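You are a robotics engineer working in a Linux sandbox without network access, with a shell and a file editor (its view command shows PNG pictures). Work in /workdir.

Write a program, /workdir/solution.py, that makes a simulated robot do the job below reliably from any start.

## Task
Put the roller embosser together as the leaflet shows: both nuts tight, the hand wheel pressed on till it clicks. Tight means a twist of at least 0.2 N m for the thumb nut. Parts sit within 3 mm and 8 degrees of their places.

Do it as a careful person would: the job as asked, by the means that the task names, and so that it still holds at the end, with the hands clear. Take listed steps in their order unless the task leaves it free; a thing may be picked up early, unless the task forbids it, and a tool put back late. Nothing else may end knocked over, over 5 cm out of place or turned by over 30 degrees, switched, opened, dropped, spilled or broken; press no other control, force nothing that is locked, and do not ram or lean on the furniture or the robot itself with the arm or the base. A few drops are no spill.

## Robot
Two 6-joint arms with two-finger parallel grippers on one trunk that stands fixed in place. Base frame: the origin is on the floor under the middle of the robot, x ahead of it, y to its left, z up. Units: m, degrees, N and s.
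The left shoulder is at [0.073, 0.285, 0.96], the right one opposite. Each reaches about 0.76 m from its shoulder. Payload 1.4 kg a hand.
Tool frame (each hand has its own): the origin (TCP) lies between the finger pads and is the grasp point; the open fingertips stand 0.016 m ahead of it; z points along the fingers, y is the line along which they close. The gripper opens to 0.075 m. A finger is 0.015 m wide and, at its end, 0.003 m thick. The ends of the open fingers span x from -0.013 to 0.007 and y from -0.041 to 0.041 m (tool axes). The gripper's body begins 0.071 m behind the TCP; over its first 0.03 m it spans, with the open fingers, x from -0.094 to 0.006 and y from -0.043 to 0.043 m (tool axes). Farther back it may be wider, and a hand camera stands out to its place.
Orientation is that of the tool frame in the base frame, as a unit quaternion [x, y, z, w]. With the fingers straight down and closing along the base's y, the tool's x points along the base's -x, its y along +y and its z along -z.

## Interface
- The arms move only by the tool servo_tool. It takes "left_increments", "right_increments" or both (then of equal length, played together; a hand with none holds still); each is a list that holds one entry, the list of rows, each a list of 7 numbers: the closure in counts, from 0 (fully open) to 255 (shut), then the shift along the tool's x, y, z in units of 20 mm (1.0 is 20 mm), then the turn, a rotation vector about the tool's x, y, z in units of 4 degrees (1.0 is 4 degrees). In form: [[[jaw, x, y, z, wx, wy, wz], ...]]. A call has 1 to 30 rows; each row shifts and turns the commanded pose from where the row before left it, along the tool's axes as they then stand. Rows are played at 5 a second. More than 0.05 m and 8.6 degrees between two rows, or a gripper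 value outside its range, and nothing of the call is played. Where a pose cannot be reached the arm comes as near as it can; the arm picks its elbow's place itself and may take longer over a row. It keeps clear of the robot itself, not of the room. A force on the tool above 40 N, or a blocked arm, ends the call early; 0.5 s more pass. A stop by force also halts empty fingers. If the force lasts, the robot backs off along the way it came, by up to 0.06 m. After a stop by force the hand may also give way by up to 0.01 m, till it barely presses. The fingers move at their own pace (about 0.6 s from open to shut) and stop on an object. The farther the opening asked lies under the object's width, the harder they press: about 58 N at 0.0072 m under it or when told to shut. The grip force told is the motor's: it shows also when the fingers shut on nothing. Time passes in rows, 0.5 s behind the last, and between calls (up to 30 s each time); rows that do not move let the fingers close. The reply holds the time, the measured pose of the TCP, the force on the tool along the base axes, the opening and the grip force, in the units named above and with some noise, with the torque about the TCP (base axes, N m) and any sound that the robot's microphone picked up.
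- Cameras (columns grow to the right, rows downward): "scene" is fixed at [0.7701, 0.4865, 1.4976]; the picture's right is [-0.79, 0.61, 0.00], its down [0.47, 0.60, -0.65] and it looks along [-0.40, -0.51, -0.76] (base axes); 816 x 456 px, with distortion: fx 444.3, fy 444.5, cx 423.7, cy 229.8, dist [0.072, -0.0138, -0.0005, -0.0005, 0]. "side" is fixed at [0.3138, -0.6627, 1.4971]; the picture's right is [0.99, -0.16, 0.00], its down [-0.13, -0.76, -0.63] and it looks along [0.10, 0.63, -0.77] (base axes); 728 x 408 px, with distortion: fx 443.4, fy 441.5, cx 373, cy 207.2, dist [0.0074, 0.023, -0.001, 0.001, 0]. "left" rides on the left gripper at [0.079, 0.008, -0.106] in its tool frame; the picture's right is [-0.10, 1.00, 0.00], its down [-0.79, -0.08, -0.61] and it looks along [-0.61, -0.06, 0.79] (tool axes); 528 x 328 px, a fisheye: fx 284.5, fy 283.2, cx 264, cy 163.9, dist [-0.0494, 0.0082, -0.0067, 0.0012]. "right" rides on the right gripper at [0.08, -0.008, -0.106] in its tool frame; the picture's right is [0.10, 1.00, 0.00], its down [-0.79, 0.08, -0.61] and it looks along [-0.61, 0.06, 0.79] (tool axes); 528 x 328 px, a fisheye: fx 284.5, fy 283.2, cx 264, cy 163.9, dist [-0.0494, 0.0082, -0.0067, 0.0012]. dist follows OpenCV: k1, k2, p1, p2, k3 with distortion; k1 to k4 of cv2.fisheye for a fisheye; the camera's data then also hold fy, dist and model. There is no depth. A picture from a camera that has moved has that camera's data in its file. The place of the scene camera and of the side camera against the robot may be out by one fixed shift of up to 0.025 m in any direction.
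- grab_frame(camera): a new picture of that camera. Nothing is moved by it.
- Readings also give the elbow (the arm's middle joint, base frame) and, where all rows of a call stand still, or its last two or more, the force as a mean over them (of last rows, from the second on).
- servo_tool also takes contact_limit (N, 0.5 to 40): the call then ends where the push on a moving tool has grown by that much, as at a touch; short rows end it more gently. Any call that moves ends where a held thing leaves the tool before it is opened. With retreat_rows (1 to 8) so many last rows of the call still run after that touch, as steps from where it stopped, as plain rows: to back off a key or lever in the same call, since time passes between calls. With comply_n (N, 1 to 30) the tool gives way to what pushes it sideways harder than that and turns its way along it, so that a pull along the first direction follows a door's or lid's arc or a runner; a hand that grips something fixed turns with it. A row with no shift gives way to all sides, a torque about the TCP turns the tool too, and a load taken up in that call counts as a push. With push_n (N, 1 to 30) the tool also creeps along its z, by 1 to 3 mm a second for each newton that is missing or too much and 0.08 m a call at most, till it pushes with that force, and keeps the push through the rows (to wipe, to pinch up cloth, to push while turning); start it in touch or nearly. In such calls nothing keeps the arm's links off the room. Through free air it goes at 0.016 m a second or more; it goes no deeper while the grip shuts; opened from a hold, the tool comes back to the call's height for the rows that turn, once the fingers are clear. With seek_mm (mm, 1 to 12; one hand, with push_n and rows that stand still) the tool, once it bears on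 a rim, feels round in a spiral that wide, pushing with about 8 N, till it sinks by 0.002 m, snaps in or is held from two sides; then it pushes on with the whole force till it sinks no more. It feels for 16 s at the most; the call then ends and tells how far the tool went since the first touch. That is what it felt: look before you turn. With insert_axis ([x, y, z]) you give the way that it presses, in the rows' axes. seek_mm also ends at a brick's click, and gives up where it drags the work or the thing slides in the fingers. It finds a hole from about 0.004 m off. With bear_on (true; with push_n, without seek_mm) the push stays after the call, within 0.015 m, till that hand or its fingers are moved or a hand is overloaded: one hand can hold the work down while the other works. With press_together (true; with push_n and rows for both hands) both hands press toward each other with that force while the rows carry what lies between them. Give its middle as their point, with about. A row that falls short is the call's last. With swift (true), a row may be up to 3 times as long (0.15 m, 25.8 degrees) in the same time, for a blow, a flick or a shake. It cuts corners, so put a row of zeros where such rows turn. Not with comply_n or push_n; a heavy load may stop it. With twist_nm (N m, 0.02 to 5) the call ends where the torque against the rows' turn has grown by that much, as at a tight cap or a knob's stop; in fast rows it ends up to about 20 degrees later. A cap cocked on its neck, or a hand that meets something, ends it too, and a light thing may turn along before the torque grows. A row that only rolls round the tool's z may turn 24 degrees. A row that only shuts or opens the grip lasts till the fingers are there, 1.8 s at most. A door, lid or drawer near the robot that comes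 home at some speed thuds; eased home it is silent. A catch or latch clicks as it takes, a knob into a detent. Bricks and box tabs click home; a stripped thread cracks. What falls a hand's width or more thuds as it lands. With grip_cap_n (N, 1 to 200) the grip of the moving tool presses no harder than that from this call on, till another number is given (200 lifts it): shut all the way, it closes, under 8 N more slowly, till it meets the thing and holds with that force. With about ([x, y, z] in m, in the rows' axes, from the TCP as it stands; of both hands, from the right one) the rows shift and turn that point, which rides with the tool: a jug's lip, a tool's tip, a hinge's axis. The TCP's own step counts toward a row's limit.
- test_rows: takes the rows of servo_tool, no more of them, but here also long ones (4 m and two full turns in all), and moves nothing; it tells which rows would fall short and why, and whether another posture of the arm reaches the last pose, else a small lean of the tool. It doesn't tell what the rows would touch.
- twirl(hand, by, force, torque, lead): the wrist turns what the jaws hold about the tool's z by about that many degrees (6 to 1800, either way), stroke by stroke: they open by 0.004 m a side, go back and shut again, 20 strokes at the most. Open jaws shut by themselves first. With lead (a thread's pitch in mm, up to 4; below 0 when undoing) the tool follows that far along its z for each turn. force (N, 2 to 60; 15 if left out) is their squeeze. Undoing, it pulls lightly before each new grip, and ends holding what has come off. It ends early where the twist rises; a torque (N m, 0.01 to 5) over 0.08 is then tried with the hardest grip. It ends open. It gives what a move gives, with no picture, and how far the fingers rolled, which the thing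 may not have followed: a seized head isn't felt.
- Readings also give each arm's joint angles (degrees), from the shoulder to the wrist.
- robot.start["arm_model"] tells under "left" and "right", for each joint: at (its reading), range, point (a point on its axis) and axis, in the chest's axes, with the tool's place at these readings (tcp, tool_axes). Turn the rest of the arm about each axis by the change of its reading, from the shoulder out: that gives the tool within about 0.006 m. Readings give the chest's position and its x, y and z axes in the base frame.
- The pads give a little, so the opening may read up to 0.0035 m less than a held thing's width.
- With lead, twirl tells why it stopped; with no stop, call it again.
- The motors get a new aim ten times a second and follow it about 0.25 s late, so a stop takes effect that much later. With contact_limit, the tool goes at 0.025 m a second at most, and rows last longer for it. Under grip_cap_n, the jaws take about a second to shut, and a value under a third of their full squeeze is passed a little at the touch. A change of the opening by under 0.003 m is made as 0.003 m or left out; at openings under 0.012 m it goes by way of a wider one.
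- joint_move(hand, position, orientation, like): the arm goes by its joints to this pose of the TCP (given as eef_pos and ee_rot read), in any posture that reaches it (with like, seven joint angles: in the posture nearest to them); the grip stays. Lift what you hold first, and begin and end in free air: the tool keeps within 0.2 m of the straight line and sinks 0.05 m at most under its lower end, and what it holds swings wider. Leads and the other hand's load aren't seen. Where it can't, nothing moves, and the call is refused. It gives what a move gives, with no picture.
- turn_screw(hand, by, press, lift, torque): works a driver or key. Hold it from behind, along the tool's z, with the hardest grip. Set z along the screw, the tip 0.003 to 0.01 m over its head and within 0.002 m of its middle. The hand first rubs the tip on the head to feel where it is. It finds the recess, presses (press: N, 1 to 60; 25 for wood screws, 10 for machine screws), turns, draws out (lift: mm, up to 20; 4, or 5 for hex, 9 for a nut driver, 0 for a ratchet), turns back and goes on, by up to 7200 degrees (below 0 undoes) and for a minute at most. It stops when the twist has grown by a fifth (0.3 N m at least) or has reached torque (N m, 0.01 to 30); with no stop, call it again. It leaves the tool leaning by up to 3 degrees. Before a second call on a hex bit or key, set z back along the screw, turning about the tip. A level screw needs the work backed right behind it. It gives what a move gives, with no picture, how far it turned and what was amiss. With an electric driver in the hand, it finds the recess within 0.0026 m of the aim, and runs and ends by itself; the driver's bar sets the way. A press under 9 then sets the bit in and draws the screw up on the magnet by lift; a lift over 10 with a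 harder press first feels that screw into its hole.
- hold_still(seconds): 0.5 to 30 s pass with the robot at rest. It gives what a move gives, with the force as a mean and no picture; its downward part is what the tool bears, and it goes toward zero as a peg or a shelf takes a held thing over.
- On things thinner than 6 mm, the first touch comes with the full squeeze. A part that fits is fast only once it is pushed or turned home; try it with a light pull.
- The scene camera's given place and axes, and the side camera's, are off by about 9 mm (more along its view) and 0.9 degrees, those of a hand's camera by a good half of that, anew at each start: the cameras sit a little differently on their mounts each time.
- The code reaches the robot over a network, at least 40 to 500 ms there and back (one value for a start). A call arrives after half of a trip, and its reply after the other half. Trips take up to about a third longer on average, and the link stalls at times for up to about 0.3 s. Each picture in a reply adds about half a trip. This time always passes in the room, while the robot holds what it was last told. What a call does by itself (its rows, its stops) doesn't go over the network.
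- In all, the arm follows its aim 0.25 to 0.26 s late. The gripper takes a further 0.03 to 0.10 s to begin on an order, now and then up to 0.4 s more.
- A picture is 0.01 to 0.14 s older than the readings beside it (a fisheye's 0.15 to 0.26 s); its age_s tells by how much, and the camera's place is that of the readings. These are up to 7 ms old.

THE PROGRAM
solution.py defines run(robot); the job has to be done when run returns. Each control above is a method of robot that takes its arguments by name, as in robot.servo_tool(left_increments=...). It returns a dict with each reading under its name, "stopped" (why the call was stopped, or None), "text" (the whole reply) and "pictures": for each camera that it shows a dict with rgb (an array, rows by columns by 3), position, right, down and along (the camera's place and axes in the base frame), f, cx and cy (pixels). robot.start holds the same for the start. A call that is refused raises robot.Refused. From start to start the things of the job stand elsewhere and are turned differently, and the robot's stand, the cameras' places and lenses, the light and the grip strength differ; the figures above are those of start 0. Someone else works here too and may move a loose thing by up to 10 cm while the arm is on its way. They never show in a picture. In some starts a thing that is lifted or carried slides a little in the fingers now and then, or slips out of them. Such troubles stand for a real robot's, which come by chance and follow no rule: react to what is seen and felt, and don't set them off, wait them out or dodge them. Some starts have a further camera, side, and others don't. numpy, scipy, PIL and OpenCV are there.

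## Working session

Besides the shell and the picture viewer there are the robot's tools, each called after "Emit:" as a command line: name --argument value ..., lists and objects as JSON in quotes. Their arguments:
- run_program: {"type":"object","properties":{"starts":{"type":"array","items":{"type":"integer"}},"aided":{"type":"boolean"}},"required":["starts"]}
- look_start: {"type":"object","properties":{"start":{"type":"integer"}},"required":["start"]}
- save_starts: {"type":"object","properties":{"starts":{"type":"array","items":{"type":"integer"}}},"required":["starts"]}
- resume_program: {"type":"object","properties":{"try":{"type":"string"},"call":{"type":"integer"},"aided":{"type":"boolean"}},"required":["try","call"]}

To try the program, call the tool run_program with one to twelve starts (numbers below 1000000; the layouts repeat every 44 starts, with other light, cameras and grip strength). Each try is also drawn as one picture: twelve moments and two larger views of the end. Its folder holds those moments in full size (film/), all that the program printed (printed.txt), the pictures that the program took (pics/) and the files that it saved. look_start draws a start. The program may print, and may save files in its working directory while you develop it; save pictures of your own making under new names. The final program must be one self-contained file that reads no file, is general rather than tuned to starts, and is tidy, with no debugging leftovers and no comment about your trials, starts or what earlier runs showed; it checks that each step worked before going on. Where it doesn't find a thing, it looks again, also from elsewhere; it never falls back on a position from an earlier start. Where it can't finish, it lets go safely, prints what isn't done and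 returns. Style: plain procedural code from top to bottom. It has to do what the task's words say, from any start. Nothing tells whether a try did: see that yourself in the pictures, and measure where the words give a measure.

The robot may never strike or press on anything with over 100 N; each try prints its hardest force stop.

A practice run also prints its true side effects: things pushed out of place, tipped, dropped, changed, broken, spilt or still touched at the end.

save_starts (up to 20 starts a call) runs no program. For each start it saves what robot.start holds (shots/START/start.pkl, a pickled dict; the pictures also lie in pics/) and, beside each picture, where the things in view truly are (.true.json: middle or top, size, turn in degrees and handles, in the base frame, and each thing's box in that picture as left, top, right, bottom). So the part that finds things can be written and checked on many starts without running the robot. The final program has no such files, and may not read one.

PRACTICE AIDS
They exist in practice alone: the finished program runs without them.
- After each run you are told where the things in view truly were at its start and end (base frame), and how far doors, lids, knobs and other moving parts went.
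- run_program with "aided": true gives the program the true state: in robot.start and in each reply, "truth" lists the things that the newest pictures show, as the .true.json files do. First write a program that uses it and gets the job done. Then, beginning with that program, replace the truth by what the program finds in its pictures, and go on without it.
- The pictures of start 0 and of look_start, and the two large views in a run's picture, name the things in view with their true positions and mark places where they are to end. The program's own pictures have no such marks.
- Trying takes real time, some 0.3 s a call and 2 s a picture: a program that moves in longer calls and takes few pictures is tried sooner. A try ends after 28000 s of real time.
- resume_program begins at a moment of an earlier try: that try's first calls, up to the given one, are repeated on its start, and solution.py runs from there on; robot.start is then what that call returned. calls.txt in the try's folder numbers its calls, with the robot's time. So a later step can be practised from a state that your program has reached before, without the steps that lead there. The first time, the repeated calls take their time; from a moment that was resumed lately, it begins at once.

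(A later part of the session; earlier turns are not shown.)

```bash
cd /workdir; cat src/m_seat.py src/n_nuts.py src/p_build.py; cat tools/live.py tools/off.py tools/ed.py tools/lib.py; cat solution.py
```

```text
# ---------------------------------------------------------------- putting parts into the frame

def guide_axes(kind):
    """Two directions across the way on which a part goes in, and the direction that it comes from, in the frame's axes."""
    return np.transpose([Y, Z, X]) if kind == "wheel" else np.eye(3)


def tool_for(cell, arm, place, rise):
    """The tool pose that has the held part so far off a place given in the frame's own axes."""
    return cell["frame"]["pose"] @ shift(*rise * guide_axes(arm["held"]["kind"])[:, 2]) @ place @ inverse(arm["in hand"])


def offset_now(cell, arm, place):
    """From a place in the frame to the held part, along its guide axes."""
    return (apply(inverse(cell["frame"]["pose"]), arm["held"]["pose"][:3, 3]) - place[:3, 3]) @ guide_axes(arm["held"]["kind"])


def ring(radius):
    """Shifts that go once round, ending a millimetre farther out than they begin, and back to the middle."""
    angles = np.arange(9) * np.pi / 4
    radii = np.r_[radius + np.arange(8) * MM / 8, 0]
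    return radii[:, None] * np.c_[np.cos(angles), np.sin(angles), 0 * angles]


def lower(cell, arm, place, entry, goal):
    """Lowers the held part to a rise over its place, keeping it in line till it is guided, and feeling round where it rests."""
    middle, offset, radius = arm["aim"], offset_now(cell, arm, place), 0.0
    axes = cell["frame"]["pose"][:3, :3] @ guide_axes(arm["held"]["kind"])
    start = level = offset[2]
    for _ in range(40):
        guided, before = offset[2] < entry - 3 * MM, offset[2]
        if not guided:
            middle = shift(*(-0.6 * axes[:, :2] @ offset[:2])) @ middle
        step, most = (13 * MM, 15 * MM) if guided and not radius else (3.5 * MM, 7 * MM)
        level = max(level - step, before - most, goal - (3 * MM if goal else 6 * MM))
        pressed = shift(*(level - start) * axes[:, 2]) @ middle
        way = [shift(*axes @ aside) @ pressed for aside in ring(radius)] if radius else line(arm["aim"], pressed, 0.03)
        finished = play(cell, [(arm, way)])
        trace(cell, arm, place, radius)
        offset = offset_now(cell, arm, place)
        stalled = offset[2] > before - 1.5 * MM and level < max(before - 6 * MM, goal - 2 * MM)
        if offset[2] < goal + (4.5 if stalled and radius else 1.5) * MM:
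            return True
        if not finished or radius > 8 * MM:
            return False
        radius = max(radius + 1.2 * MM, 1.5 * MM) if stalled else 0.0
    return False


def entry_rise(kind, place):
    """The rise over its place at which a part comes level with the top of the posts or pins."""
    top = {"bridge": STUD_TOP, "nut": STUD_TOP, "feed": FEED_PIN_TOP}.get(kind, POST_TOP) * MM
    return top - (place[2, 3] - COLLAR if kind in ROLLERS else apply(place, SHAPES[kind]["corners"])[:, 2].min())


def line_up(cell, arm, place, rise):
    """Brings the held part to rest over its place, looking again after each long correction."""
    for _ in range(3):
        view = look_at_frame(cell, arm)
        distance, angle = apart(tool_now(arm), tool_for(cell, arm, place, rise))
        note_look(cell, arm, view, place)
        settle_at(cell, arm, tool_for(cell, arm, place, rise), 1.0 * MM, 2)
        if distance < 0.012 and angle < 3:
            break


def put_in(cell, plan):
    """Puts the held part into its place from above and lets it go. Returns whether it went down all the way."""
    arm, kind = plan["arm"], plan["thing"]["kind"]
    place, goal = inverse(cell["frame"]["pose"]) @ plan["end"], plan["release"]["rise"]
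    entry = entry_rise(kind, place)
    travel(cell, arm, tool_for(cell, arm, place, entry + 13 * MM))
    if kind in ROLLERS:
        line_up(cell, arm, place, entry + 5 * MM)
        entry = COLLAR
        advance(cell, arm, tool_for(cell, arm, place, entry + 13 * MM), 0.05)
    for _ in range(3):
        if not still_held(arm, plan):
            return False
        line_up(cell, arm, place, entry + 8 * MM)
        done = lower(cell, arm, place, entry, goal)
        if done or offset_now(cell, arm, place)[2] < entry - 5 * MM:
            break
        advance(cell, arm, tool_for(cell, arm, place, entry + 13 * MM), 0.05)
    let_go(cell, arm, plan["release"]["opening"], 0.02 * Z)
    return done


# ---------------------------------------------------------------- running the thumb nuts down

NUT_OPEN, NUT_HELD = 0.043, 0.0215


def longest_run(good):
    """Start and length of the longest row of true values."""
    edges = np.flatnonzero(np.diff(np.r_[0, good, 0]))
    starts, lengths = edges[::2], edges[1::2] - edges[::2]
    return (starts[lengths.argmax()], lengths.max()) if len(starts) else (0, 0)


def stroke_for(arm, middle):
    """Tool poses 5 degrees apart, clockwise, on the longest turn that the arm can give a nut whose middle is there."""
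    best, headings = [], np.arange(0, -720, -5)
    for tilt in (0, 10, -10, 20, -20, 30, -30):
        leaning = turn(Y, tilt) @ pose(DOWN) @ shift(0.08 * MM * tilt, 0, -14.5 * MM)
        grasp = shift(z=-2.5 * MM - apply(leaning, FINGER_POINTS[:5])[:, 2].min()) @ leaning
        tools = np.array([shift(*middle) @ turn(Z, angle) @ grasp for angle in headings])
        start, length = longest_run(joint_room(arm, tools) > 4)
        if min(length, 37) > len(best) + 4:
            best = list(tools[start + max(length - 37, 0) // 2:][:min(length, 37)])
    return best


def twist_lag(arm):
    """By how many degrees the hand trails a clockwise command; the wrist gives a degree for about 0.115 N m."""
    return np.degrees(gap(arm["aim"], arm["read"])[5])


def tighten(cell, arm, middle):
    """Turns the nut on with the hardest grip till it takes about 0.37 N m. Returns whether it did."""
    set_opening(cell, arm, 0.0)
    for _ in range(9):
        aim = nudged(arm["aim"], np.r_[np.zeros(5), np.radians(twist_lag(arm) - 5)], middle)
        if not play(cell, [(arm, [aim] * 2)]) or arm["opening"] < 0.018:
            return False
        log('   tighten', twist_lag(arm), cell['reply'][arm['hand'] + '_wrist_torque'])
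        if twist_lag(arm) > 3.2:
            return True
    return False


def screw_down(cell, nut, turned):
    """Runs a nut down its stud, quickly for the first five turns, and tightens it. Returns whether it is tight."""
    middle = (cell["frame"]["pose"] @ nut["seat"]["pose"])[:3, 3]
    arm, tools = max(((arm, stroke_for(arm, middle)) for arm in cell["arms"]),
                     key=lambda choice: len(choice[1]) - 20 * np.linalg.norm(middle - choice[0]["shoulder"]))
    if len(tools) < 9:
        raise Trouble("a thumb nut is out of reach")
    park(cell, other_arm(cell, arm))
    arm["asked"] = NUT_OPEN
    travel(cell, arm, shift(z=0.018) @ tools[0])
    look_at_frame(cell, arm)
    tools = [shift(*((cell["frame"]["pose"] @ nut["seat"]["pose"])[:3, 3] - middle)) @ tool for tool in tools]
    stroke, tight = [reading_for(arm, tool) for tool in tools], False
    play(cell, [(arm, line(arm["aim"], stroke[0], 0.05))])
    while turned < 9 * 360 and not tight:
        turned += 5 * (len(stroke) - 1)
        arm["asked"] = NUT_HELD
        rows = stroke[::-4 if turned < 5.6 * 360 else -2][::-1]
        free = play(cell, [(arm, [arm["aim"]] + rows)], swift=True, twist_nm=0.15)
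        log('stroke', turned, free, twist_lag(arm), arm['opening'])
        if arm["opening"] < 0.018:
            break
        if not free or twist_lag(arm) > 1.2:
            tight = tighten(cell, arm, middle)
        if not tight:
            arm["asked"] = NUT_OPEN
            here = np.argmin([apart(arm["aim"], reading)[1] for reading in stroke])
            play(cell, [(arm, [arm["aim"]] * 2 + stroke[:here + 1:4][::-1])], swift=True)
    let_go(cell, arm, NUT_OPEN, 0.02 * Z)
    return tight


# ---------------------------------------------------------------- the assembly, step by step

def loose(cell, kind):
    return [thing for thing in cell["things"] if thing["kind"] == kind and not thing["seat"]]


def look_for(cell, thing):
    """Forgets where a part was and looks for it, beginning there."""
    cell["things"] = [other for other in cell["things"] if other is not thing]
    search(cell, thing["kind"], thing["pose"][:3, 3] * (1, 1, 0) + cell["mat"]["pose"][2, 3] * Z)


def fetch(cell, place):
    """Takes a part for this place in hand, setting it down and taking it anew where that is needed. Returns the plan of the last move."""
    kind = place["kind"]
    for _ in range(12):
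        if not loose(cell, kind):
            search(cell, kind)
        if not loose(cell, kind):
            raise Trouble("no " + place["name"] + " was found")
        plan = plan_move(cell, loose(cell, kind), cell["frame"]["pose"] @ place["pose"])
        if not plan:
            raise Trouble("the " + place["name"] + " can't be taken where it lies")
        note_plan(cell, place, plan)
        thing, before = plan["thing"], plan["thing"]["pose"]
        if not hover_over(cell, plan):
            look_for(cell, thing)
            continue
        distance, angle = apart(before, thing["pose"])
        log('hover %.2f' % thing['support'], gap(before, thing['pose']) * U, 'beyond', plan['arm']['beyond'] * U)
        if distance < 0.008 and angle < 10 and take(cell, plan):
            if plan["final"]:
                return plan
            set_down(cell, plan)
    raise Trouble("the " + place["name"] + " could not be taken")
# helpers for test programs that run on the robot
import sys; sys.path[:0]=['/workdir/tools']
from lib import *
exec(compile(src(),'SRC','exec'))
from sheet import sheet
np.set_printoptions(suppress=True,precision=2,linewidth=200)
U=np.array([1000]*3+[57.3]*3)
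NAME={'embosser frame':'frame','half bearing':'half','double bearing':'double','spring pad':'pad','rubber roller':'rubber','flower roller':'flower','top bridge':'bridge','feed plate':'feed','thumb nut':'nut','hand wheel':'wheel'}
G={'calls':0,'truth':None,'log':None}
def log(*a):
    if G['log'] is None: G['log']=open('log.txt','w')
    print(f"[{G['calls']}]",*a,file=G['log'],flush=True)
class Proxy:
    def __init__(s,r): s.r=r;s.start=r.start;s.Refused=r.Refused;G.update(calls=0,log=None,truth=r.start.get('truth'))
    def __getattr__(s,n):
        def call(**k):
            G['calls']+=1;r=getattr(s.r,n)(**k);G['last']=r
            if r.get('truth'): G['truth']=r['truth']
            if n=='servo_tool':
                for l in r['text'].split('\n'):
                    if not l.startswith(('time_s','left_','right_','left ','right ','chest','stopped')) and l.strip(): log('NOTE',l[:200])
            if r.get('stopped'): log('STOPPED',n,r['stopped'])
            for l in r['text'].split('\n'):
                if any(w in l.lower() for w in('sound','heard','click','thud','crack')): log('HEARD',l[:200])
            return r
        return call
def state(cell,arm,tag=''):
    r=cell['reply'];h=arm['hand']
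    log(tag,'lag',gap(arm['aim'],arm['read'])*U,'F',r.get(h+'_mean force',r[h+'_wrist_force']),'T',r[h+'_wrist_torque'],'w',arm['opening'],r['stopped'] or '')
def save(cell,name):
    c={k:v for k,v in cell.items() if k not in('robot','reply','grasps')}
    sh=[(t,t.pop('shape')) for t in cell['things']+[cell[k] for k in('mat','ground','rests','leaflet')]]
    pickle.dump((c,G['calls']),open(f'{name}.pkl','wb'))
    for t,s in sh: t['shape']=s
    log('SAVED',name)
def load(robot,path):
    c,n=pickle.load(open(path,'rb'))
    for t in c['things']+[c[k] for k in('mat','ground','rests','leaflet')]: t['shape']=SHAPES[t['kind']]
    c.update(robot=robot,grasps={})
    for t in c['things']:
        if t['kind'] in('flower','wheel') and not t['seat'] and t['pose'][1,0]>0: t['pose']=t['pose']@turn(Z,180)
    if robot: G['calls']=n;take_in(c,robot.start)
    return c
def drawn(view,things,others=None,s=2,g=0.7):
    im=cv2.resize((255*(view['rgb']/255)**g).astype(np.uint8),None,fx=s,fy=s,interpolation=cv2.INTER_CUBIC)
    for t in things:
        e=edges_of(view,t,*visible_outline(view,t,things if others is None else others))
        for u in e['pixels']: cv2.circle(im,(int(((u[0]+.5)*s-.5)*16),int(((u[1]+.5)*s-.5)*16)),8,(0,255,255),-1,cv2.LINE_AA,4)
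    return im
def shot(cell,view,name,things=None):
    cv2.imwrite(f"{G['calls']:03d}_{name}.jpg",drawn(view,things or cell['things'],cell['things'])[:,:,::-1])
def raw(v): return dict(hand=v['arm']['hand'],rgb=v['rgb'],lens=v['lens'],read=v['read'],camera=v['camera'],opening=v['opening'],mount=v['arm']['mount'])
def true_in_frame(kind,near=None):
    T=G['truth'];F=[t for t in T if t['name']=='embosser frame']
    if F: G['F']=shift(*F[0]['centre'])@turn(Z,F[0]['yaw'])@shift(z=-.056)
    return [(apply(inverse(G['F']),t['centre']).round(4)*1000,t['tilt'],t['yaw'],[round(z*1000-749) for z in t['foot_top_z']]) for t in T if NAME.get(t['name'])==kind and np.linalg.norm(apply(inverse(G['F']),t['centre'])[:2])<.125]
def file_view(cell,path,opening):
    import json
    j=json.load(open(path+'.json'));j['rgb']=cv2.imread(path+'.png')[:,:,::-1].copy()
    return make_view(cell['arms'][path.endswith('right')],j,opening)
def crop(view,things,others=None,r=55,s=4):
    u=project(view['lens'],apply(inverse(view['camera']),things[0]['pose'][:3,3][None]))[0]
    return cv2.getRectSubPix(drawn(view,things,others,s),(2*r*s,2*r*s),(float(u[0]*s),float(u[1]*s)))
def trace(cell,arm,place,radius): log('   r%.1f'%(radius*1000),gap(place,inverse(cell['frame']['pose'])@arm['held']['pose'])*U,cell['reply'][arm['hand']+'_wrist_force'])
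def note_look(cell,arm,view,place):
    t=arm['held'];shot(cell,view,t['kind'])
    log('look F%.2f P%.2f/%.0f'%(cell['frame']['support'],t['support'],t['seen']),'slip',gap(arm['as taken'],arm['in hand'])*U,'at',gap(place,inverse(cell['frame']['pose'])@t['pose'])*U,'true',[(p-place[:3,3]*1000,a) for p,a,*b in true_in_frame(t['kind']) if np.linalg.norm(p[:2]-place[:2,3]*1000)<20][-1:])
def note_plan(cell,S,plan): log('PLAN',S['name'],plan['arm']['hand'],'cost %.0f moves %d rise %.1f'%(plan['cost'],plan['moves'],plan['release']['rise']*1000))
def brief(r): return ' | '.join(l for l in r['text'].split('\n') if not l.startswith(('left_','right_','left ','right ','chest')))
# offline helpers
import sys; sys.path[:0]=['/workdir/tools']
from lib import *
exec(src())
from sheet import sheet
from truth import things as truth_of
np.set_printoptions(suppress=True,precision=2,linewidth=200)
U=np.array([1000]*3+[57.3]*3)
NAME={'embosser frame':'frame','half bearing':'half','double bearing':'double','spring pad':'pad','rubber roller':'rubber','flower roller':'flower','top bridge':'bridge','feed plate':'feed','thumb nut':'nut','hand wheel':'wheel'}
def drawn(view,things,others=None,s=2,g=0.7):
    im=cv2.resize((255*(view['rgb']/255)**g).astype(np.uint8),None,fx=s,fy=s,interpolation=cv2.INTER_CUBIC)
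    for t in things:
        e=edges_of(view,t,*visible_outline(view,t,things if others is None else others))
        for u in e['pixels']: cv2.circle(im,(int(((u[0]+.5)*s-.5)*16),int(((u[1]+.5)*s-.5)*16)),8,(0,255,255),-1,cv2.LINE_AA,4)
    return im
def load_survey(path):
    R,A,T=pickle.load(open(path,'rb'))
    for a in A: a.update(error=usual_error(a),mount=a['given mount'],held=None,beyond=np.zeros(6));a['error weights']=first_error_weights(a)
    V=[]
    for r in R:
        v=dict(r,arm=A[r['hand']=='right'],**edge_images(r['rgb']));v['camera']=expected_camera(v);V.append(v)
    return {'arms':A,'things':[],'fixed':[]},V
def report(cell,s,T=None):
    T=T or truth_of(s);mat=cell['mat'];T0=truth_of(s%44)
    w=[t for t in T0 if t['name']=='hand wheel'][0];M=shift(*w['centre'])@turn(Z,w['yaw']+180)@shift(-.026,.19,-.024);C=M@inverse(mat['pose']);out=[]
    for kind,n in COUNTS.items():
        F=[f for f in cell['things'] if f['kind']==kind];o=kind[:3]
        for f in F:
            c=apply(C@f['pose'],{'frame':(0,0,.056),'rubber':(.0095,0,0)}.get(kind,(0,0,0)))
            t=min((t for t in T if NAME.get(t['name'])==kind),key=lambda t:np.linalg.norm(c-t['centre']));d=np.linalg.norm(c-t['centre'])*1000
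            tilt=angle_between(f['pose'][:3,2],Z);dt=abs(tilt-t['tilt'])
            if kind in('rubber','flower','wheel'): dt=0
            if kind=='frame': dt=abs((heading(f['pose'][:3,0])-t['yaw']+180)%360-180)
            if kind in('double','pad','nut'): dt=min(dt,abs(180-tilt-t['tilt']))
            o+=f" {f['support']*100:.0f}"+(f"!!({d:.0f},{tilt:.0f}|{t['tilt']})" if d>4 or dt>8 else '')
        if len(F)<n: o+=' !!MISSING'
        out.append(o)
    return f"mat {mat['support']:.2f} {gap(M,mat['pose'])[:3]*1000} "+' '.join(out)
def truth_cell(s):
    """a cell with true poses and nominal arms"""
    T=truth_of(s);w=[t for t in T if t['name']=='hand wheel'][0];M=shift(*w['centre'])@turn(Z,w['yaw']+180)@shift(-.026,.19,-.024)
    st=pickle.load(open(f'/workdir/shots/{s}/start.pkl','rb'))
    cell=make_cell(type('R',(),{'start':st}))
    cell['mat']=make_thing('mat',M);cell.update(ground=make_thing("ground",M),rests=make_thing("rests",M),leaflet=make_thing("leaflet",M@LEAFLET_ON_MAT))
    for t in T:
        k=NAME.get(t['name'])
        if not k: continue
        R=turn(Z,t['yaw']);c=np.array(t['centre'])
        if k in('rubber','flower','wheel'): R=pose(M[:3,:3])@turn(Z,-90)
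        elif t['tilt']==180: R=R@turn(X,180)
        elif abs(t['tilt']-90)<3: R=R@turn(Y,90)
        elif t['tilt']>1:
            b=beyond_mat(cell,c);o=M[:3,b.argmax()];o=o*np.sign(o@(c-M[:3,3]));tl=t['tilt']
            R=turn(np.cross(Z,o),min(tl,180-tl))@R@(turn(X,180) if tl>90 else np.eye(4))
        P=shift(*c)@R@shift(*-np.array({'frame':(0,0,.056),'rubber':(.0095,0,0)}.get(k,(0,0,0))))
        cell['things'].append(make_thing(k,P))
    cell['frame']=[t for t in cell['things'] if t['kind']=='frame'][0]
    return cell
def sub(f,a,b):
    f='/workdir/src/'+f if '/' not in f else f
    s=open(f).read(); assert s.count(a)==1,(f,a,s.count(a)); open(f,'w').write(s.replace(a,b))
def redef(f,name,new):
    """replace the top-level function `name`"""
    import re
    f='/workdir/src/'+f if '/' not in f else f
    s=open(f).read(); m=re.search(r'^def '+name+r'\(.*?(?=\n\n\n|\Z)',s,re.S|re.M); assert m,name
    end='\n' if m.end()==len(s) else ''
    open(f,'w').write(s[:m.start()]+new.strip('\n')+end+s[m.end():])
import glob,pickle,sys,os,time
def src(*names):
    g={}
    code=''.join(open(f).read() for f in sorted(glob.glob('/workdir/src/*.py')) if not names or os.path.basename(f)[0] in names)
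    return code
import sys; sys.path.insert(0,'/workdir/tools')
from live import *
def clamp(tilt,ty,tz,side=-1,flare=-1):
    z=np.array([0,side*np.sin(np.radians(tilt)),-np.cos(np.radians(tilt))]);y=flare*X;R=np.c_[np.cross(y,z),y,z]
    return pose(R,np.array([93,ty,tz])*MM-.016*z)
def run(robot):
    cell=load(Proxy(robot),'/workdir/runs/025_start32/w1.pkl')
    arm=[a for a in cell['arms'] if a['held']][0];t=arm['held']
    log(true_in_frame('wheel'),true_in_frame('rubber'))
    S=SEATS[-1];F=cell['frame']['pose']
    here=inverse(F)@t['pose'];place=pose(here[:3,:3],S['pose'][:3,3])
    ok=lower(cell,arm,place,.016,.001)
    let_go(cell,arm,.06,.03*Z);t['seat']=S;t['pose']=F@S['pose']
    c=clamp(20,2,45,1,-1);arm['asked']=.058
    travel(cell,arm,F@c@shift(z=-.04))
    v=look_at_frame(cell,arm);shot(cell,v,'pre');F=cell['frame']['pose']
    log(true_in_frame('wheel'),true_in_frame('rubber'))
    settle_at(cell,arm,F@c@shift(z=-.03))
    advance(cell,arm,F@c,.04);settle_at(cell,arm,F@c,1.2*MM,2);state(cell,arm)
    save(cell,'c0')
    for cap in (10,16,22,28,35,45,200):
        set_opening(cell,arm,0.0,grip_cap_n=cap);log(cap,brief(cell['reply']),cell['reply'][arm['hand']+'_finger_force']);state(cell,arm)
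        v=take_view(cell,arm);log(true_in_frame('wheel'),true_in_frame('rubber'))
    shot(cell,v,'end')
    let_go(cell,arm,.058,-.04*tool_now(arm)[:3,2])
    v=take_view(cell,arm);log(true_in_frame('wheel'),true_in_frame('rubber'))
```

```bash
cd /workdir; cat src/b_track.py src/e_fit.py
```

```text
# ---------------------------------------------------------------- pictures

def project(lens, points, with_slope=False):
    """Pixels of points given in the frame of a fisheye camera, and optionally d(pixel) / d(point)."""
    x, y, z = points[:, 0], points[:, 1], points[:, 2]
    radius = np.maximum(np.hypot(x, y), 1e-9)
    angle = np.minimum(np.arctan2(radius, z), 1.35)
    k = lens["dist"]
    a2 = angle ** 2
    scale = angle * (1 + a2 * (k[0] + a2 * (k[1] + a2 * (k[2] + a2 * k[3])))) / radius
    focal = np.array([lens["f"], lens["fy"]])
    pixels = points[:, :2] * scale[:, None] * focal + [lens["cx"], lens["cy"]]
    if not with_slope:
        return pixels
    growth = (1 + a2 * (3 * k[0] + a2 * (5 * k[1] + a2 * (7 * k[2] + a2 * 9 * k[3])))) / (radius ** 2 + z ** 2)
    outward = points[:, :2] / radius[:, None]
    slope = np.zeros((len(points), 2, 3))
    slope[:, :, :2] = scale[:, None, None] * np.eye(2) + (growth * z - scale)[:, None, None] * outward[:, :, None] * outward[:, None, :]
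    slope[:, :, 2] = -(growth * radius)[:, None] * outward
    return pixels, slope * focal[:, None]


def sight_lines(lens, pixels):
    """Unit directions, in the camera's frame, of the given pixels."""
    flat = (np.reshape(pixels, (-1, 2)) - [lens["cx"], lens["cy"]]) / [lens["f"], lens["fy"]]
    bent = np.maximum(np.linalg.norm(flat, axis=1), 1e-9)
    angles = np.linspace(0, 1.35, 300)
    table = angles * np.polyval(np.r_[lens["dist"][3::-1], 1], angles ** 2)
    angle = np.interp(bent, table, angles)
    return np.c_[flat * (np.sin(angle) / bent)[:, None], np.cos(angle)]


def sample(image, pixels):
    """The image's values at an array of (column, row) places."""
    flat = np.reshape(pixels, (-1, 2)).astype(np.float32)
    padded = np.resize(flat, ((len(flat) // 1024 + 1) * 1024, 2)).reshape(-1, 1024, 2)
    values = cv2.remap(image, padded, None, cv2.INTER_LINEAR, borderMode=cv2.BORDER_REPLICATE)
    return values.reshape((-1,) + image.shape[2:])[:len(flat)].reshape(pixels.shape[:-1] + image.shape[2:])


def in_picture(view, pixels, border=3):
    rows, columns = view["rgb"].shape[:2]
    return (pixels > border).all(-1) & (pixels < [columns - 1 - border, rows - 1 - border]).all(-1)


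def edge_images(rgb):
    """A picture's colour gradients, and the gain that brings their grain to the size 1."""
    light = rgb.astype(np.float32) / 255
    smooth = cv2.GaussianBlur(light ** 1.35, (0, 0), 0.7)
    gradients = np.dstack([cv2.Scharr(smooth, -1, 1, 0), cv2.Scharr(smooth, -1, 0, 1)])
    gain = (cv2.GaussianBlur(light.max(2), (0, 0), 1.5) + 0.05) ** -0.85
    grain = max(np.median((np.linalg.norm(gradients, axis=2) * gain)[light.max(2) >= min(0.15, light.max())]), 0.2)
    return {"gradients": (gradients * 2000).astype(np.int16), "gain": gain / grain / 2000, "lines": None}


def given_pose(picture):
    axes = np.array([picture["right"], picture["down"], picture["along"]]).T
    return pose(Rotation.from_matrix(axes).as_matrix(), picture["position"])


def line_field(view, blur):
    """For each pixel, the doubled direction of the edge there, as long as the edge is clear (0 to 1)."""
    if view["lines"] is None:
        scaled = view["gradients"] * view["gain"][:, :, None]
        dx, dy = scaled[:, :, :3], scaled[:, :, 3:]
        xx, yy, xy = (dx * dx).sum(2), (dy * dy).sum(2), (dx * dy).sum(2)
        view["lines"] = np.dstack([xx - yy, 2 * xy]) / (xx + yy + 12)[:, :, None]
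    return cv2.GaussianBlur(view["lines"], (0, 0), blur)


def drawn_edges(view, in_camera, points, tangents, step):
    """Edge points as a view shows them: places in the camera's frame, pixels, normals and lengths in pixels."""
    points, tangents = apply(in_camera, points), tangents @ in_camera[:3, :3].T
    pixels, slope = project(view["lens"], points, True)
    along = np.einsum("nij,nj->ni", slope, tangents)
    length = np.linalg.norm(along, axis=1)
    keep = in_picture(view, pixels) & (length * np.linalg.norm(points, axis=1) > 0.15 * view["lens"]["f"]) & (points[:, 2] > 0.01)
    normals = unit(along[keep][:, ::-1] * [1, -1])
    return {"points": points[keep], "pixels": pixels[keep], "normals": normals, "length": np.minimum(length[keep] * step, 4.0),
            "drift": slope[keep], "slope": np.einsum("ni,nij->nj", normals, slope[keep])}


def match_edges(view, edges, reach):
    """For each edge point, how far along its normal the picture's edge lies (pixels), and how sure that is."""
    offsets = np.arange(-reach - 1, reach + 1.01, 0.5)
    normals = edges["normals"][:, None, :]
    places = edges["pixels"][:, None, :] + offsets[:, None] * normals
    aside = 0.6 * normals[..., ::-1] * [1, -1]
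    gradients = sample(view["gradients"], places + aside) / np.float32(2) + sample(view["gradients"], places - aside) / np.float32(2)
    dx, dy = gradients[..., :3], gradients[..., 3:]
    nx, ny = normals[..., :1].astype(np.float32), normals[..., 1:].astype(np.float32)
    across, along = np.linalg.norm(dx * nx + dy * ny, axis=2), np.linalg.norm(dx * ny - dy * nx, axis=2)
    left, middle, right = across[:, :-2], across[:, 1:-1], across[:, 2:]
    strength = middle * sample(view["gain"], places[:, 1:-1])
    peak = (middle >= left) & (middle > right) & (middle > 1.8 * along[:, 1:-1]) & (strength > 1.3)
    sure = peak * strength ** 2 / (strength ** 2 + 16)
    best = np.argmax(sure * np.exp(-0.5 * (offsets[1:-1] / (0.6 * reach)) ** 2), axis=1)
    pick = np.arange(len(best)), best
    bend = np.minimum(left[pick] - 2 * middle[pick] + right[pick], -1e-6)
    return offsets[1:-1][best] + np.clip(0.25 * (left[pick] - right[pick]) / bend, -0.3, 0.3), sure[pick]


# ---------------------------------------------------------------- fitting shapes to the views

def spread_of(metres, degrees, axes=np.eye(3)):
    """The covariance of a pose that is known so well along and about the given axes."""
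    both = np.kron(np.eye(2), axes)
    return both @ np.diag(np.r_[np.ones(3) * metres, np.radians(np.ones(3) * degrees)] ** 2) @ both.T


def make_thing(kind, where, spread=None):
    return {"kind": kind, "shape": SHAPES[kind], "pose": where, "spread": spread, "seat": None}


STAND = make_thing("stand", np.eye(4))


def make_view(arm, picture, opening):
    view = {"rgb": picture["rgb"], "lens": {key: picture[key] for key in ("f", "fy", "cx", "cy", "dist")}, "arm": arm,
            "opening": opening, "read": given_pose(picture) @ inverse(arm["given mount"]), **edge_images(picture["rgb"])}
    view["camera"] = expected_camera(view)
    return view


def expected_camera(view, step=np.zeros(14)):
    arm = view["arm"]
    return true_tool(arm, view["read"], arm["error"] + step) @ arm["mount"]


def hidden(view, points, others):
    """Which points the gripper or one of the other things covers."""
    mount, eye = view["arm"]["mount"], view["camera"][:3, 3]
    in_tool = apply(mount @ inverse(view["camera"]), points)
    covered = blocked(gripper_shape(view["opening"])["pieces"][:7], in_tool, mount[:3, 3], 0.7 * MM, 1.2 * MM)
    lines = unit(points - eye)
    for other in list(others) + [STAND] * int(eye[0] < 0.17):
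        near = (np.linalg.norm(np.cross(lines, other["pose"][:3, 3] - eye), axis=1) < other["shape"]["radius"] + MM) & ~covered
        if near.any() and other["kind"] != "mat":
            back = inverse(other["pose"])
            covered[near] = blocked(other["shape"]["pieces"], apply(back, points[near]), apply(back, eye), 0.4 * MM, 1.5 * MM)
    return covered


def visible_outline(view, thing, others):
    """The points and tangents, in the thing's frame, of the edges that the view can show."""
    where = inverse(view["camera"]) @ thing["pose"]
    points, tangents = outline(thing["shape"], inverse(where)[:3, 3])
    keep = in_picture(view, project(view["lens"], apply(where, points)), -20)
    keep[keep] = ~hidden(view, apply(thing["pose"], points[keep]), [other for other in others if other is not thing])
    return points[keep], tangents[keep]


def edges_of(view, thing, points, tangents):
    return drawn_edges(view, inverse(view["camera"]) @ thing["pose"], points, tangents, thing["shape"]["step"])


def edge_terms(view, edges, reach):
    """How far each edge point has to move, its weight, and how well the picture already bears it out."""
    offsets, sure = match_edges(view, edges, reach)
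    weights = 0.5 * sure * edges["length"] / (1 + (offsets / (0.3 * reach)) ** 2) ** 2
    return offsets, weights, sure * np.exp(-0.5 * (offsets / 0.8) ** 2)


def adjust(views, things, reaches, others=(), cameras=None, learn=()):
    """Moves the things, the cameras (if their spread is given) and the errors of the arms in learn till the edges fit.

    Each thing gets the spread of the fit, the length of its edges in view (pixels) and the share of them that is borne out."""
    first_camera, first_arm = 6 * len(things), 6 * (len(things) + len(views))
    priors = [(thing.get("expected", thing["pose"]), np.linalg.inv(thing["spread"])) for thing in things]
    errors, outlines = [arm["error"] for arm in learn], {}
    for turn_number, reach in enumerate(reaches):
        size = first_arm + 14 * len(learn)
        matrix, pull = np.eye(size) * 1e-6, np.zeros(size)

        def add(columns, slopes, weights, wanted):
            weighted = slopes.T * weights if weights.ndim == 1 else slopes.T @ weights
            matrix[np.ix_(columns, columns)] += weighted @ slopes
            pull[columns] += weighted @ wanted

        for j, thing in enumerate(things):
            own = np.arange(6 * j, 6 * j + 6)
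            add(own, np.eye(6), priors[j][1], gap(thing["pose"], priors[j][0]))
            lengths, borne = 1e-9, 0.0
            for i, view in enumerate(views):
                if turn_number % 3 == 0:
                    outlines[i, j] = visible_outline(view, thing, others)
                edges = edges_of(view, thing, *outlines[i, j])
                if len(edges["points"]) > 5:
                    offsets, weights, agrees = edge_terms(view, edges, reach)
                    lengths, borne = lengths + edges["length"].sum(), borne + agrees @ edges["length"]
                    eye = view["camera"]
                    slopes, points = edges["slope"] @ eye[:3, :3].T, apply(eye, edges["points"])
                    slopes = np.c_[slopes, np.cross(points - thing["pose"][:3, 3], slopes), -slopes, -np.cross(points - eye[:3, 3], slopes)]
                    columns = own if cameras is None else np.r_[own, first_camera + 6 * i + np.arange(6)]
                    add(columns, slopes[:, :len(columns)], weights, offsets)
            thing["seen"], thing["support"] = lengths, borne / lengths
        for i, view in enumerate(() if cameras is None else views):
            expected, columns, slopes = expected_camera(view), first_camera + 6 * i + np.arange(6), np.eye(6)
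            for k, arm in enumerate(learn):
                if arm is view["arm"]:
                    columns = np.r_[columns, first_arm + 14 * k + np.arange(14)]
                    slopes = np.c_[slopes, np.transpose([gap(expected, expected_camera(view, step)) for step in np.eye(14) * 1e-4]) * -1e4]
            add(columns, slopes, np.linalg.inv(cameras), gap(view["camera"], expected))
        for k, arm in enumerate(learn):
            add(first_arm + 14 * k + np.arange(14), np.eye(14), arm["error weights"], errors[k] - arm["error"])
        spreads = np.linalg.inv(matrix)
        step = spreads @ pull
        for j, thing in enumerate(things):
            thing["pose"] = nudged(thing["pose"], step[6 * j:6 * j + 6])
            thing["fit spread"] = spreads[6 * j:6 * j + 6, 6 * j:6 * j + 6]
        for i, view in enumerate(views):
            view["camera"] = nudged(view["camera"], step[first_camera + 6 * i:][:6])
        for k, arm in enumerate(learn):
            own = slice(first_arm + 14 * k, first_arm + 14 * k + 14)
            arm["error"], arm["fit weights"] = arm["error"] + step[own], np.linalg.inv(spreads[own, own])


def agreement(field, pixels, normals):
    """How well a line field bears out edges at these pixels (-1 to 1)."""
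    found = sample(field, pixels)
    return found[..., 0] * (normals[..., 0] ** 2 - normals[..., 1] ** 2) + found[..., 1] * 2 * normals[..., 0] * normals[..., 1]


def find_mount(arm, views):
    """Finds where the camera sits on its hand from the fingers' outline. Returns the share of it that fits."""
    def edges_in(view, mount):
        return drawn_edges(view, inverse(mount), *finger_edges(view["opening"]), 0.8 * MM)

    mount = arm["given mount"]
    moves = np.stack(np.meshgrid(*[np.arange(-14, 14.1, 1.5) * MM] * 3), -1).reshape(-1, 3)
    scores = -np.linalg.norm(moves, axis=1)
    for view in views:
        edges = {key: values[::4] for key, values in edges_in(view, mount).items()}
        pixels = project(view["lens"], (edges["points"] - (moves @ mount[:3, :3])[:, None]).reshape(-1, 3))
        scores = scores + agreement(line_field(view, 1.5), pixels.reshape(len(moves), -1, 2), edges["normals"]).mean(1)
    mount = shift(*moves[np.argmax(scores)]) @ mount
    for reach in (5, 4, 3, 3, 2, 2):
        matrix = np.linalg.inv(spread_of(6 * MM, 0.4))
        pull, support = matrix @ gap(mount, arm["given mount"]), []
        for view in views:
            edges = edges_in(view, mount)
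            offsets, weights, agrees = edge_terms(view, edges, reach)
            slopes = -np.c_[edges["slope"] @ mount[:3, :3].T, np.cross(edges["points"], edges["slope"]) @ mount[:3, :3].T]
            matrix, pull = matrix + slopes.T * weights @ slopes / len(views), pull + slopes.T @ (weights * offsets) / len(views)
            support.append(agrees.mean())
        mount = nudged(mount, np.linalg.solve(matrix, pull))
    arm["mount"] = mount
    return max(support)


def thinned(edges, count):
    """So many of the edge points, evenly spread along the edges."""
    total = np.cumsum(edges["length"])
    chosen = np.searchsorted(total, spaced(0, total[-1], total[-1] / count))
    return {key: values[chosen] for key, values in edges.items()}


def search_step(shown, pivot, spread, count=700):
    """The small step of things that best brings their edges onto the lines of the views. Shown holds views with edges."""
    rng, root, groups = np.random.default_rng(0), np.linalg.cholesky(spread), []
    for view, edges in shown:
        if edges["length"].sum() > 40:
            edges = thinned(edges, 120)
            drift = edges["drift"] @ view["camera"][:3, :3].T
            drift = np.dstack([drift, np.cross((apply(view["camera"], edges["points"]) - pivot)[:, None], drift)])
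            groups.append((line_field(view, 2.0), edges, (drift @ root).reshape(-1, 6)))
    tries = np.vstack([np.zeros(6), rng.normal(size=(2 * count, 6))])
    for shrink in (0.5, 0.3, 0.18, 0.1, 0):
        scores = -0.004 * (tries ** 2).sum(1)
        for field, edges, drift in groups:
            scores += agreement(field, edges["pixels"] + (tries @ drift.T).reshape(len(tries), -1, 2), edges["normals"]).mean(1) / len(groups)
        best = tries[np.argsort(-scores)[:15]]
        tries = np.vstack([best, best[rng.integers(15, size=count // 2)] + shrink * rng.normal(size=(count // 2, 6))])
    return root @ best[0]


def search_camera(view, things, others, spread):
    """Roughly aligns a view's camera with things whose places are known. The spread is that of the tool."""
    pivot = (view["camera"] @ inverse(view["arm"]["mount"]))[:3, 3]
    parts = [edges_of(view, thing, *visible_outline(view, thing, others)) for thing in things]
    edges = {key: np.concatenate([part[key] for part in parts]) for key in parts[0]}
    view["camera"] = nudged(view["camera"], -search_step([(view, edges)], pivot, spread), pivot)


def search_thing(views, thing, others):
    """Roughly aligns a thing with the views, within its spread."""
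    shown = [(view, edges_of(view, thing, *visible_outline(view, thing, others))) for view in views]
    thing["pose"] = nudged(thing["pose"], search_step(shown, thing["pose"][:3, 3], thing["spread"]))
```

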